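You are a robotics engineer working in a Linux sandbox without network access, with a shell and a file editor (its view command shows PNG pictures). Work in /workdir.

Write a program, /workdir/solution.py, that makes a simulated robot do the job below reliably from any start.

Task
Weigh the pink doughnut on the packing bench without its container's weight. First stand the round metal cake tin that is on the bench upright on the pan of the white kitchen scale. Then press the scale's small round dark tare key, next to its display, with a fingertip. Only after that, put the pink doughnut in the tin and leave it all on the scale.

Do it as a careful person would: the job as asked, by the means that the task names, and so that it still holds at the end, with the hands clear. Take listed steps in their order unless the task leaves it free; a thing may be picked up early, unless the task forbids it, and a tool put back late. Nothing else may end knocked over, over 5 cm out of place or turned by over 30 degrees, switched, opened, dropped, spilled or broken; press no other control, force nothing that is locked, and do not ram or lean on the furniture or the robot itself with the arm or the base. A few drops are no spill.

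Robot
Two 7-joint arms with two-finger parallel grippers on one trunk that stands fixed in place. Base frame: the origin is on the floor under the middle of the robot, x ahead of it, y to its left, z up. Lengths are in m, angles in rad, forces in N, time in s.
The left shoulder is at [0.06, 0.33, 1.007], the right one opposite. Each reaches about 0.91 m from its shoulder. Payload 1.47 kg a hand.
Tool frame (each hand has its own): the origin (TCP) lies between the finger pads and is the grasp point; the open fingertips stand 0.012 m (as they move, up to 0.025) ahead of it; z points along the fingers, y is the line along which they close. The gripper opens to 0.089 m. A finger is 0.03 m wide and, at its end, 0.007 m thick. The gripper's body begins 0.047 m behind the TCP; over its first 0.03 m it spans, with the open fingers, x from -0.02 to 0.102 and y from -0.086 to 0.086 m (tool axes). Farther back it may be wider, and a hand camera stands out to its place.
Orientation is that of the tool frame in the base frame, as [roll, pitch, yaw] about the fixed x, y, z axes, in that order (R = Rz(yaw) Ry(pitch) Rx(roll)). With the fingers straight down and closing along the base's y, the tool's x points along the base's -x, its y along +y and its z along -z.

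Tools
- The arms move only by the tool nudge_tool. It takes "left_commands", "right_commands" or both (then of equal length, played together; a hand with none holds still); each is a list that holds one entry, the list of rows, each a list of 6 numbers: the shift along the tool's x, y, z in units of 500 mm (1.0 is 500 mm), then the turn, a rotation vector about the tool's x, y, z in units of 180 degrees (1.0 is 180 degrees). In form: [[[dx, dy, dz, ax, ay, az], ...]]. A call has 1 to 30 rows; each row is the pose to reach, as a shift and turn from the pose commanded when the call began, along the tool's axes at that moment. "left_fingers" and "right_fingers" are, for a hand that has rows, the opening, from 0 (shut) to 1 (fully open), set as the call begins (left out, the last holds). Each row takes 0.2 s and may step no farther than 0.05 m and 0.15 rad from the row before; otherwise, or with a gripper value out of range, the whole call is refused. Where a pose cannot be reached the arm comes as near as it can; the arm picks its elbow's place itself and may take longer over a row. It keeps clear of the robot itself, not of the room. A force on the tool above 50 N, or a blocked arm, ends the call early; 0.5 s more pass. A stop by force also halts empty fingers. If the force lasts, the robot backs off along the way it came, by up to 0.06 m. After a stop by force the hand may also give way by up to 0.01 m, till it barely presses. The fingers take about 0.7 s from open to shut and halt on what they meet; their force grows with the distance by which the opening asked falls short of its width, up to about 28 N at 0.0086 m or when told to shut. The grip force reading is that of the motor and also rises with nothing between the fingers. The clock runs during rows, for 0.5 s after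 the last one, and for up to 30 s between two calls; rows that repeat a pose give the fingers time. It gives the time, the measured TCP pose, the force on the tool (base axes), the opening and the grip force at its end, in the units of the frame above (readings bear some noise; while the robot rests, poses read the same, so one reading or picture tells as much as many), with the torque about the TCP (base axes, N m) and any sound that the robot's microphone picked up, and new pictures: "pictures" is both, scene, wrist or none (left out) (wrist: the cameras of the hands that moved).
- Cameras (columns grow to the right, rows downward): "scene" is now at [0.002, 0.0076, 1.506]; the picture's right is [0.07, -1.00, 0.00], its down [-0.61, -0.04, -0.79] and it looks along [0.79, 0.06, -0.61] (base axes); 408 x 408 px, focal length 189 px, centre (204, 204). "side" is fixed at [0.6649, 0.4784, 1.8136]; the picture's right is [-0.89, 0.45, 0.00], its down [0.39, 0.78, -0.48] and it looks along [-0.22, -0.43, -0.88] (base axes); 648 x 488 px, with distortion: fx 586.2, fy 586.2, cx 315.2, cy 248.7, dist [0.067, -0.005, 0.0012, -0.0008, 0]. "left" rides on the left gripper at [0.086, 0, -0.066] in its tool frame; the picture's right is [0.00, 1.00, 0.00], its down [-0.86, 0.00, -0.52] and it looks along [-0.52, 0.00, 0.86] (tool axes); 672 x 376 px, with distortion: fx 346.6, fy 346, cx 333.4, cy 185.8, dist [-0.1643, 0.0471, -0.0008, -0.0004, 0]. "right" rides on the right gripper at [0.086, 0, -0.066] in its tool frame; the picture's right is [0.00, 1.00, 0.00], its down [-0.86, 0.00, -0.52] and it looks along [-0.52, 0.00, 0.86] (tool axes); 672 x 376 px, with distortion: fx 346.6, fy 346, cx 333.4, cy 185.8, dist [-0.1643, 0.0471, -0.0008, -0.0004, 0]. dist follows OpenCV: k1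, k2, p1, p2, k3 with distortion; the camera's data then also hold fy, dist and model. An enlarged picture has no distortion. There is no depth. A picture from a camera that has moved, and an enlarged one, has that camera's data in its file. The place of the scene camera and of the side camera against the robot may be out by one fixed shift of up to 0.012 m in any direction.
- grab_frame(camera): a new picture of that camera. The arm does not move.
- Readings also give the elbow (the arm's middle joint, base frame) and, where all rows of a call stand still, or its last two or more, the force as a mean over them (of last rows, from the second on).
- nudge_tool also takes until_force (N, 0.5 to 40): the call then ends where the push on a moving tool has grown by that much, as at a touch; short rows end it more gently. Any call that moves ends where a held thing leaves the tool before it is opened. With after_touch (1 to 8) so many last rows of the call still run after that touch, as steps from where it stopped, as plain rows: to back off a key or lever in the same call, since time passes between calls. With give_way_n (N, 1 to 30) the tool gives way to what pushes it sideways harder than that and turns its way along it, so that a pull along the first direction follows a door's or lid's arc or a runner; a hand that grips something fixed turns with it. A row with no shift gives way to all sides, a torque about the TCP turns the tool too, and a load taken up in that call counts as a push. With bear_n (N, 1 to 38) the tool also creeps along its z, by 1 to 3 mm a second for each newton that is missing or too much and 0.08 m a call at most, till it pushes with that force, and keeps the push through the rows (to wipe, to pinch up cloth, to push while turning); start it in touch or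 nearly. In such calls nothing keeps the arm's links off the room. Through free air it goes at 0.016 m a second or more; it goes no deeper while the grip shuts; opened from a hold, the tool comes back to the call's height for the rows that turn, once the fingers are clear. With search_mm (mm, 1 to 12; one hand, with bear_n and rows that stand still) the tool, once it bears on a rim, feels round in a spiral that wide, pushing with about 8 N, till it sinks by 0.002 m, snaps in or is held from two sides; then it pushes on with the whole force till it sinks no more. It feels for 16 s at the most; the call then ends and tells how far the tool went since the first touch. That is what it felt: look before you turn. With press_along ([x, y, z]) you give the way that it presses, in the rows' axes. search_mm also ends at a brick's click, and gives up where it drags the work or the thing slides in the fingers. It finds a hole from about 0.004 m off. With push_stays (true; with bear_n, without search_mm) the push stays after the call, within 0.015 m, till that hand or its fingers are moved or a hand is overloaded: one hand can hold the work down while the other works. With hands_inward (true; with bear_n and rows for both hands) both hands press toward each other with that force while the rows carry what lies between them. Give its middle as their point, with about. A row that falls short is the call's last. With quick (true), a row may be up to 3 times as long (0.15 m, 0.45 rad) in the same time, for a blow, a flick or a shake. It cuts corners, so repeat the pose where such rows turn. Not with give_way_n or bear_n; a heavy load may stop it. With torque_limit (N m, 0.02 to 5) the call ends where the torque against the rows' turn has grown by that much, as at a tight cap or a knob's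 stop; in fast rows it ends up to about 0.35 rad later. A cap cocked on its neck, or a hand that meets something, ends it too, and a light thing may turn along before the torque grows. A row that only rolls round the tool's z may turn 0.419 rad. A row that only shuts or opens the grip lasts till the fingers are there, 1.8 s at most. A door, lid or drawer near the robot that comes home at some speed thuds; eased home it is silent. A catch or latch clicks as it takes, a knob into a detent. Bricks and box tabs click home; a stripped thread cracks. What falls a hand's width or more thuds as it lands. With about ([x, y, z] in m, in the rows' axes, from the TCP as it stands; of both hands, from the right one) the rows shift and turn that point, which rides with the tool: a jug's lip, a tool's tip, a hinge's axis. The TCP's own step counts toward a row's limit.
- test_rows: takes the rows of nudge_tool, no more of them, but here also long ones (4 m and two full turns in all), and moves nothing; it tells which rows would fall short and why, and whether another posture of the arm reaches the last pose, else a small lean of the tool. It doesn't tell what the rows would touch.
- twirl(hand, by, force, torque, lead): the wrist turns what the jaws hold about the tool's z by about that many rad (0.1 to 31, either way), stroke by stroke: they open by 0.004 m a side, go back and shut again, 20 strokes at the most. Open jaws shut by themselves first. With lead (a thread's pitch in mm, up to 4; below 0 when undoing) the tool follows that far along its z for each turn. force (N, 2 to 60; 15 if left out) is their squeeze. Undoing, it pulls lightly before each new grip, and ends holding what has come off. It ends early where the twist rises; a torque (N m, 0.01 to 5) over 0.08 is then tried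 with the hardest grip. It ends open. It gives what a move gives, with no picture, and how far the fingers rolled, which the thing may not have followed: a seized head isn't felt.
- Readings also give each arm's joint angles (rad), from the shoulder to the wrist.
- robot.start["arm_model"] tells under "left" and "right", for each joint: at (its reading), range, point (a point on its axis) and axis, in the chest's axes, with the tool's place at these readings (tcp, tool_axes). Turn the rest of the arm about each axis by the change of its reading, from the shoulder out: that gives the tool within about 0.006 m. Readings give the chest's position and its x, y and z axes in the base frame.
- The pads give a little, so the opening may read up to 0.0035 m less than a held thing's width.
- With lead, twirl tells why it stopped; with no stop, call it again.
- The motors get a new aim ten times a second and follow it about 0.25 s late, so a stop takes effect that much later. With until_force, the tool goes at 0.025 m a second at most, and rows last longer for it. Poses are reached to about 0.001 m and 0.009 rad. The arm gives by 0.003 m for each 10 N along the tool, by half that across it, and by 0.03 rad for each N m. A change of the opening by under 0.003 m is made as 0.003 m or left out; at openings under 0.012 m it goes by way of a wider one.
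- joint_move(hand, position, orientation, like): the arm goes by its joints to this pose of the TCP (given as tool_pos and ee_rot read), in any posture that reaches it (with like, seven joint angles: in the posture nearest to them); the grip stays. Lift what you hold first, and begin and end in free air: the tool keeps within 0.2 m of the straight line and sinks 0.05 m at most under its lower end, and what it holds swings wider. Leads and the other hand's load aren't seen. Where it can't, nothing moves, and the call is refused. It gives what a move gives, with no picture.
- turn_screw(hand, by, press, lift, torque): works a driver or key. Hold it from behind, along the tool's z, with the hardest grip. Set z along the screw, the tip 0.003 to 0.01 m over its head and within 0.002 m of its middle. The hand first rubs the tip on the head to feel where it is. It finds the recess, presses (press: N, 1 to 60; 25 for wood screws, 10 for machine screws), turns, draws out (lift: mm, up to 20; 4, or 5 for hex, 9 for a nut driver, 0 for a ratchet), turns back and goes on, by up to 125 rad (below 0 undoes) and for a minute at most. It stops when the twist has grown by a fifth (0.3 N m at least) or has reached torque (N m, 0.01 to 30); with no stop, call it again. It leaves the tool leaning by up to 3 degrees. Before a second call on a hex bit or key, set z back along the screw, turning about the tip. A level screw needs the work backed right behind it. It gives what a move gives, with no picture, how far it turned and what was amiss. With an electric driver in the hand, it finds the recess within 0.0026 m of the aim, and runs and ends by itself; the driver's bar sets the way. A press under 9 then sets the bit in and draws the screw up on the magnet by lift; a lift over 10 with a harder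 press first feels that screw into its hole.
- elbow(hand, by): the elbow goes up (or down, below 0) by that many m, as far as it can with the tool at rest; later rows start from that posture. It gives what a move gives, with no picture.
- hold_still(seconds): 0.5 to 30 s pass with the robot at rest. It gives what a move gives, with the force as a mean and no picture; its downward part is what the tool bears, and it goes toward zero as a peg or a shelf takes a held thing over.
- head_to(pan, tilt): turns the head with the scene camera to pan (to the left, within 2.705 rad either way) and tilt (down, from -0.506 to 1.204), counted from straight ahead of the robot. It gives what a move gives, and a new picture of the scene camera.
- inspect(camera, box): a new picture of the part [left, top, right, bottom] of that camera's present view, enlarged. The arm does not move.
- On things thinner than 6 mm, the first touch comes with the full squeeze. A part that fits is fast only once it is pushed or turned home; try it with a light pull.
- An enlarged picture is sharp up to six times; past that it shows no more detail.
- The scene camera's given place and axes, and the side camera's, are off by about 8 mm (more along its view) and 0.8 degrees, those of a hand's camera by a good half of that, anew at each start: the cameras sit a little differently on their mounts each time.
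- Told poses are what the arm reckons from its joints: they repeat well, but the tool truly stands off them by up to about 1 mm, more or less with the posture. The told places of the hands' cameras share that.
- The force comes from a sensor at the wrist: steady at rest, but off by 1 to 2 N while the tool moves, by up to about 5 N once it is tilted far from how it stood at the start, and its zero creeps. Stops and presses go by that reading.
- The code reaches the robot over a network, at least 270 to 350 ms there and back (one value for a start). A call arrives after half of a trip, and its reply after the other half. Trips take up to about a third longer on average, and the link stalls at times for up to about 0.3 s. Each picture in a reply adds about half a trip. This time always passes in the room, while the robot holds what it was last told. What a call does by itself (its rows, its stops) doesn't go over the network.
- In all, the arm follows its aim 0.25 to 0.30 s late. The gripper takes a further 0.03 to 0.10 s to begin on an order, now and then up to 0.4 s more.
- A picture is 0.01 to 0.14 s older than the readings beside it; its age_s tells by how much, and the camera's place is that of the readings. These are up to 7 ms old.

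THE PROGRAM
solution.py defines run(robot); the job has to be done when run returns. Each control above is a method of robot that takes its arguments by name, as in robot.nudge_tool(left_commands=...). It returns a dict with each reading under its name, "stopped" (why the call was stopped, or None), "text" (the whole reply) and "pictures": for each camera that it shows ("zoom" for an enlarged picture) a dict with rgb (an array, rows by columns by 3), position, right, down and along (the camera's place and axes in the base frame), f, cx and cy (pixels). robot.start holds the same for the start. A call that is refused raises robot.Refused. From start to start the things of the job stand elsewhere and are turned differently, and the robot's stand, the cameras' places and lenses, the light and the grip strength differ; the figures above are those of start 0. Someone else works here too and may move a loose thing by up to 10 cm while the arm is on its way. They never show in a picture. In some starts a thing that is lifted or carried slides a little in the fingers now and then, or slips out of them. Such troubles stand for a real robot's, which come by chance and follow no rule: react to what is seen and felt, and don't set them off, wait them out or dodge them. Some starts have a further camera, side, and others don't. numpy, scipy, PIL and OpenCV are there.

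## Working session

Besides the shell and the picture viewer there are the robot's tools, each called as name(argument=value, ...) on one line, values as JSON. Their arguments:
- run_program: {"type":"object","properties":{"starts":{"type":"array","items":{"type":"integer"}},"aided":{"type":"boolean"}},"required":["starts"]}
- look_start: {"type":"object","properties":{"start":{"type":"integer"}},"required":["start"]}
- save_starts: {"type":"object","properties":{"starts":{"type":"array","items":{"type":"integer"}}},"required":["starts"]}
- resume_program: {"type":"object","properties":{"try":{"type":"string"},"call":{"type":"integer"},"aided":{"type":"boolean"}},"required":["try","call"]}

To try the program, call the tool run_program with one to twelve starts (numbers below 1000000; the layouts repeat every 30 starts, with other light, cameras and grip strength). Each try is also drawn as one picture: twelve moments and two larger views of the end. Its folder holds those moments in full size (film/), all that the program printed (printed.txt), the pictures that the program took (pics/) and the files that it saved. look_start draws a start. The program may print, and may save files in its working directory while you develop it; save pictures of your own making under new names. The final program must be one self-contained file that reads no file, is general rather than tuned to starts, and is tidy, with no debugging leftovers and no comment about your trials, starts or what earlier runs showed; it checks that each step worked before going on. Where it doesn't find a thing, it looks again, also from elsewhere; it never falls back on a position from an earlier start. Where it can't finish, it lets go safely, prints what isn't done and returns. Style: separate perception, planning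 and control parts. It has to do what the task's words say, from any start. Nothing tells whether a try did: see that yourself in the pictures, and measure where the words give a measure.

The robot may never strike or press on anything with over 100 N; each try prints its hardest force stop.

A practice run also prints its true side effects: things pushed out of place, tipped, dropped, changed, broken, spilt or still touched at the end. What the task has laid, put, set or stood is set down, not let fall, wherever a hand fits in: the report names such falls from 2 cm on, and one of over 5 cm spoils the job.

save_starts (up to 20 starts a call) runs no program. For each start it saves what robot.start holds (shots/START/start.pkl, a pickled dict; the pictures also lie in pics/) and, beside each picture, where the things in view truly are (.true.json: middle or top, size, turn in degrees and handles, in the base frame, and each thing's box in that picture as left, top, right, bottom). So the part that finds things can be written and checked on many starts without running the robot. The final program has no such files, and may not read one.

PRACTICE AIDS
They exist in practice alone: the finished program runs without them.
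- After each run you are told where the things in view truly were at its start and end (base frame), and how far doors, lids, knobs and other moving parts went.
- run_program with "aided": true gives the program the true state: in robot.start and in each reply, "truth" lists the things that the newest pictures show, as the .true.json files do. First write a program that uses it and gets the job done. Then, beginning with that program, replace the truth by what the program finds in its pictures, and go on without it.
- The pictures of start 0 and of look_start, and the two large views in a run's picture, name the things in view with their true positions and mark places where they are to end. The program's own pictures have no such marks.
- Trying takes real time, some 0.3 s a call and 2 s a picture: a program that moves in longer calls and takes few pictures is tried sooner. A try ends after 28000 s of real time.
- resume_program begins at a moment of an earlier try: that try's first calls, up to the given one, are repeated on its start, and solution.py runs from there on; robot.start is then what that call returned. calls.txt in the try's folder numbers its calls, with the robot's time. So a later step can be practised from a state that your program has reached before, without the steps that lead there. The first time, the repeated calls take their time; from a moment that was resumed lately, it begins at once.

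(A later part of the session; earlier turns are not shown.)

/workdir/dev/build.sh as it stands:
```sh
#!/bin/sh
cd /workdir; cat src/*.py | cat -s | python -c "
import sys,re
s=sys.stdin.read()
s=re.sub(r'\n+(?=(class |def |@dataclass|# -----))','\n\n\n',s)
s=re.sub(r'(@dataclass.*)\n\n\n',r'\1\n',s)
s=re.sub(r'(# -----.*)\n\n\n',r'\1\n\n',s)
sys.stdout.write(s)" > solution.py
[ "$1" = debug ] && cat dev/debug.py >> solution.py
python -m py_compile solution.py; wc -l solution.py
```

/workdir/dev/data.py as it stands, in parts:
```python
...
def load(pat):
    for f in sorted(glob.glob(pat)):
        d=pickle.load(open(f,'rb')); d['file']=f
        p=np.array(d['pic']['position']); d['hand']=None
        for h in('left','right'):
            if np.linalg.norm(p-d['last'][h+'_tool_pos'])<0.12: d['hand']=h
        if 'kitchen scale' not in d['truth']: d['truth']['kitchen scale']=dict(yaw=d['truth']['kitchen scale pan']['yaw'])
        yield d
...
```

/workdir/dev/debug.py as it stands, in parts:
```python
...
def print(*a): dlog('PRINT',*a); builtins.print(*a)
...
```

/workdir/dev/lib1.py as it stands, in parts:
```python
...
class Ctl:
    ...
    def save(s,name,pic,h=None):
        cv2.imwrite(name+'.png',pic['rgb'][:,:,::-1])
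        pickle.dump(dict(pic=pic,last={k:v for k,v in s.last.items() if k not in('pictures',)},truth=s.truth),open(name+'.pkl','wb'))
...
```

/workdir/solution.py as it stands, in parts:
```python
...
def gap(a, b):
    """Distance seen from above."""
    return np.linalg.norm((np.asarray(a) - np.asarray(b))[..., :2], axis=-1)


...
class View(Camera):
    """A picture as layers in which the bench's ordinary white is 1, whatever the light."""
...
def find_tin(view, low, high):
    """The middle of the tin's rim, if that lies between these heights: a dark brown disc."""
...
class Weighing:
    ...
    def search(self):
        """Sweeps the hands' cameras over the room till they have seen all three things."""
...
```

View /tmp/a.png

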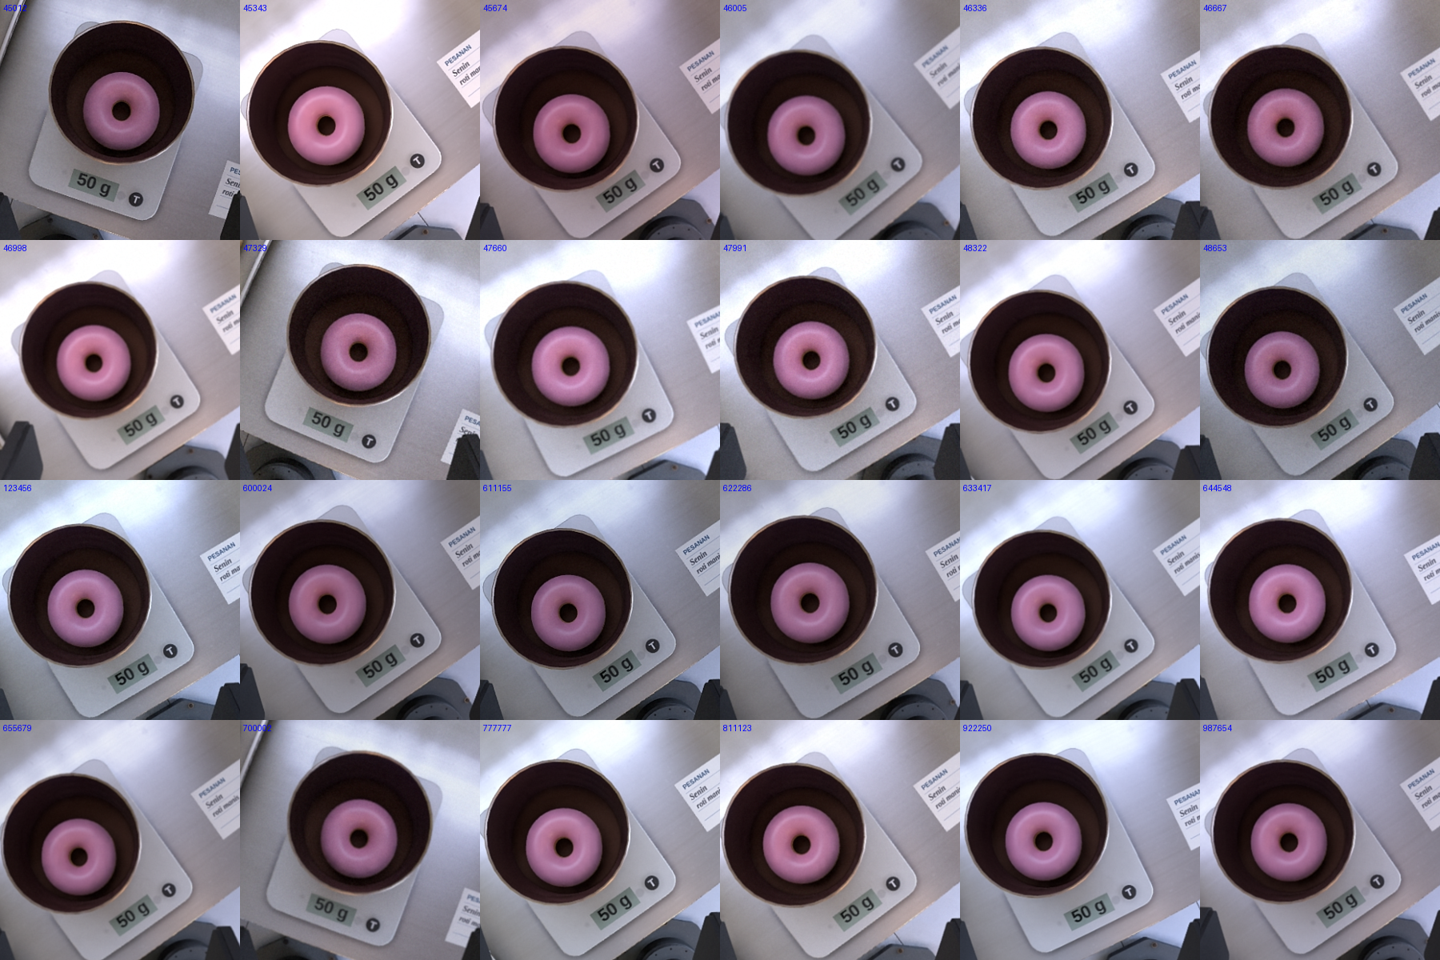

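```bash
cd /workdir; cat > dev/a3.py <<'E'
import sys,glob,json,re; sys.path.insert(0,'/workdir')
import numpy as np; from PIL import Image
from solution import *
def view(f):
    p=json.load(open(f[:-4]+'.json')); p['rgb']=np.array(Image.open(f).convert('RGB')); return View(p)
for r in sorted(glob.glob('/workdir/runs/02[345]_*')):
    txt=open(r+'/printed.txt').read()
    if 'Setback' not in txt: continue
    out=[]
    for f in sorted(glob.glob(r+'/pics/*.png')):
        n=f.split('/')[-1]
        if n.startswith('000') or not re.search('left|right',n) or int(n[:3])<13 or int(n[:3])>62: continue
        t=find_tin(view(f),0.9,0.96)
        if t is not None and (not out or gap(t,out[-1][1])>0.014): out.append((n[:3],t))
    print(r.split('start')[1],txt.split('\n')[0][9:35],' '.join(f'{n}:({t[0]:.3f},{t[1]:.3f})' for n,t in out))
E
python dev/a3.py; python - <<'E'
from PIL import Image
r='/workdir/runs/025_start'
fs=[r+'655679/pics/027_right.png',r+'655679/film/'+sorted(__import__('os').listdir(r+'655679/film'))[3],r+'922250/pics/033_right.png',r+'922250/pics/'+sorted(f for f in __import__('os').listdir(r+'922250/pics') if f.endswith('right.png') and f>'034')[0]]
im=Image.new('RGB',(1344,752))
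for i,f in enumerate(fs):
    t=Image.open(f).convert('RGB'); t.thumbnail((672,376)); im.paste(t,(i%2*672,i//2*376)); print(f)
im.resize((1008,564)).save('/tmp/a.png')
E
```

```text
3186 the tin is no longer where 014:(0.766,-0.282) 027:(0.801,-0.347) 058:(0.704,-0.011)
3217 the tin is no longer where 015:(0.664,-0.282) 027:(0.709,-0.351) 058:(0.605,-0.015)
3279 the tin is no longer where 014:(0.675,-0.282) 027:(0.715,-0.343) 058:(0.611,-0.011)
46005 the tin is no longer where 014:(0.671,-0.329) 027:(0.697,-0.418) 059:(0.611,-0.057)
47991 the tin is no longer where 014:(0.667,-0.231) 027:(0.703,-0.288) 061:(0.612,0.030)
48653 the tin is no longer where 015:(0.671,-0.281) 027:(0.713,-0.336) 058:(0.611,-0.007)
622286 the tin is no longer where 014:(0.673,-0.226) 045:(0.607,0.037) 050:(0.583,0.046)
655679 the fingers met something  015:(0.673,-0.274) 037:(0.694,-0.367) 062:(0.615,0.000)
/workdir/runs/025_start655679/pics/027_right.png
/workdir/runs/025_start655679/film/03_34s.png
/workdir/runs/025_start922250/pics/033_right.png
/workdir/runs/025_start922250/pics/036_right.png
```

View /tmp/a.png

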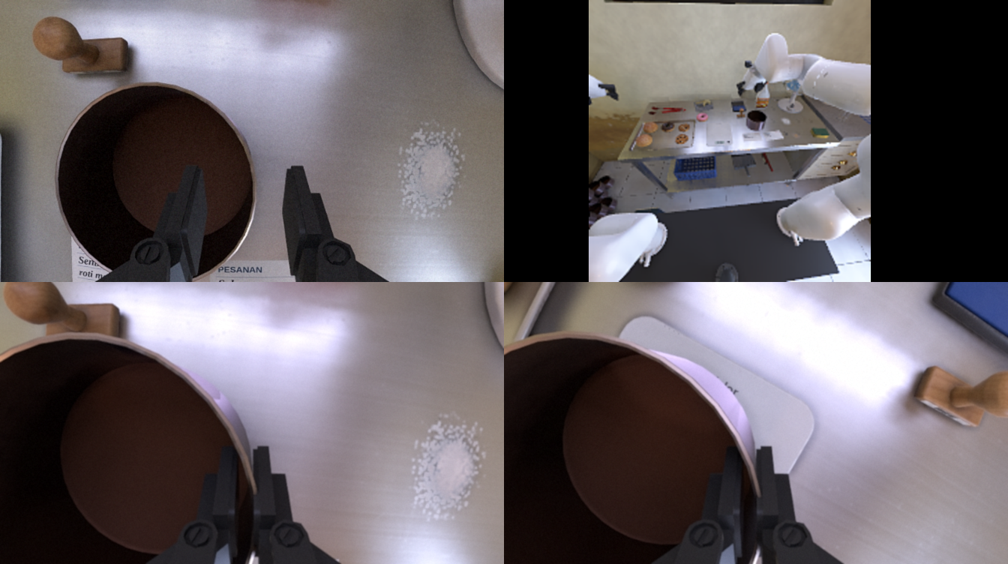

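```bash
cd /workdir; cat > dev/a4.py <<'E'
import sys,glob,json,re; sys.path.insert(0,'/workdir')
import numpy as np; from PIL import Image
from solution import *
def view(f):
    p=json.load(open(f[:-4]+'.json')); p['rgb']=np.array(Image.open(f).convert('RGB')); return View(p)
res=[]
for r in sorted(glob.glob('/workdir/runs/02[345]_*')):
    held=[]
    for f in sorted(glob.glob(r+'/pics/*_right.png'))[1:]:
        v=view(f); d=((v.light<0.25)|((v.light<0.5)&(v.redness>0.2)))[:,:300]
        if d[150:330,20:280].mean()>0.9 and (v.light[300:360,305:320]<0.5).mean()>0.9: held.append(d[60:220].argmax(0)[20:240].astype(float) if False else (~d[40:230,60:300]).sum(0).astype(float))
    res.append((r.split('start')[1],len(held),[round(float(np.median(np.abs(held[i+1]-held[i]))),1) for i in range(0,len(held)-1,2)]))
print(sorted(res,key=lambda x:-max(x[2] or [99])))
E
python dev/a4.py; grep -nE "truth|open\(|pickle|debug|start [0-9]|trial|TODO" solution.py; tail -5 solution.py; md5sum solution.py; dev/build.sh >/dev/null; md5sum solution.py
```

```text
[('45343', 0, []), ('922250', 2, [4.0]), ('987654', 2, [4.0]), ('123456', 2, [3.0]), ('622286', 2, [3.0]), ('47660', 2, [2.0]), ('47991', 2, [2.0]), ('644548', 2, [2.0]), ('3031', 2, [1.0]), ('3093', 2, [1.0]), ('3124', 2, [1.0]), ('3155', 2, [1.0]), ('3186', 2, [1.0]), ('3217', 2, [1.0]), ('3248', 2, [1.0]), ('3279', 2, [1.0]), ('3341', 2, [1.0]), ('45674', 2, [1.0]), ('46005', 2, [1.0]), ('46336', 2, [1.0]), ('46667', 2, [1.0]), ('46998', 2, [1.0]), ('48322', 2, [1.0]), ('48653', 2, [1.0]), ('600024', 2, [1.0]), ('611155', 2, [1.0]), ('633417', 2, [1.0]), ('655679', 2, [1.0]), ('700002', 2, [1.0]), ('777777', 2, [1.0]), ('3000', 2, [0.0]), ('3062', 2, [0.0]), ('3310', 2, [0.0]), ('45012', 2, [0.0]), ('47329', 2, [0.0]), ('811123',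 2, [0.0])]
291:                lambda trial: (np.sum((pixels(trial) - start) * normals, axis=1) - found)[clear],
        self.release_doughnut(arm)


def run(robot):
    Weighing(robot).run()
320934b8fe60e9d7f74a66c10f50fccb  solution.py
320934b8fe60e9d7f74a66c10f50fccb  solution.py
```

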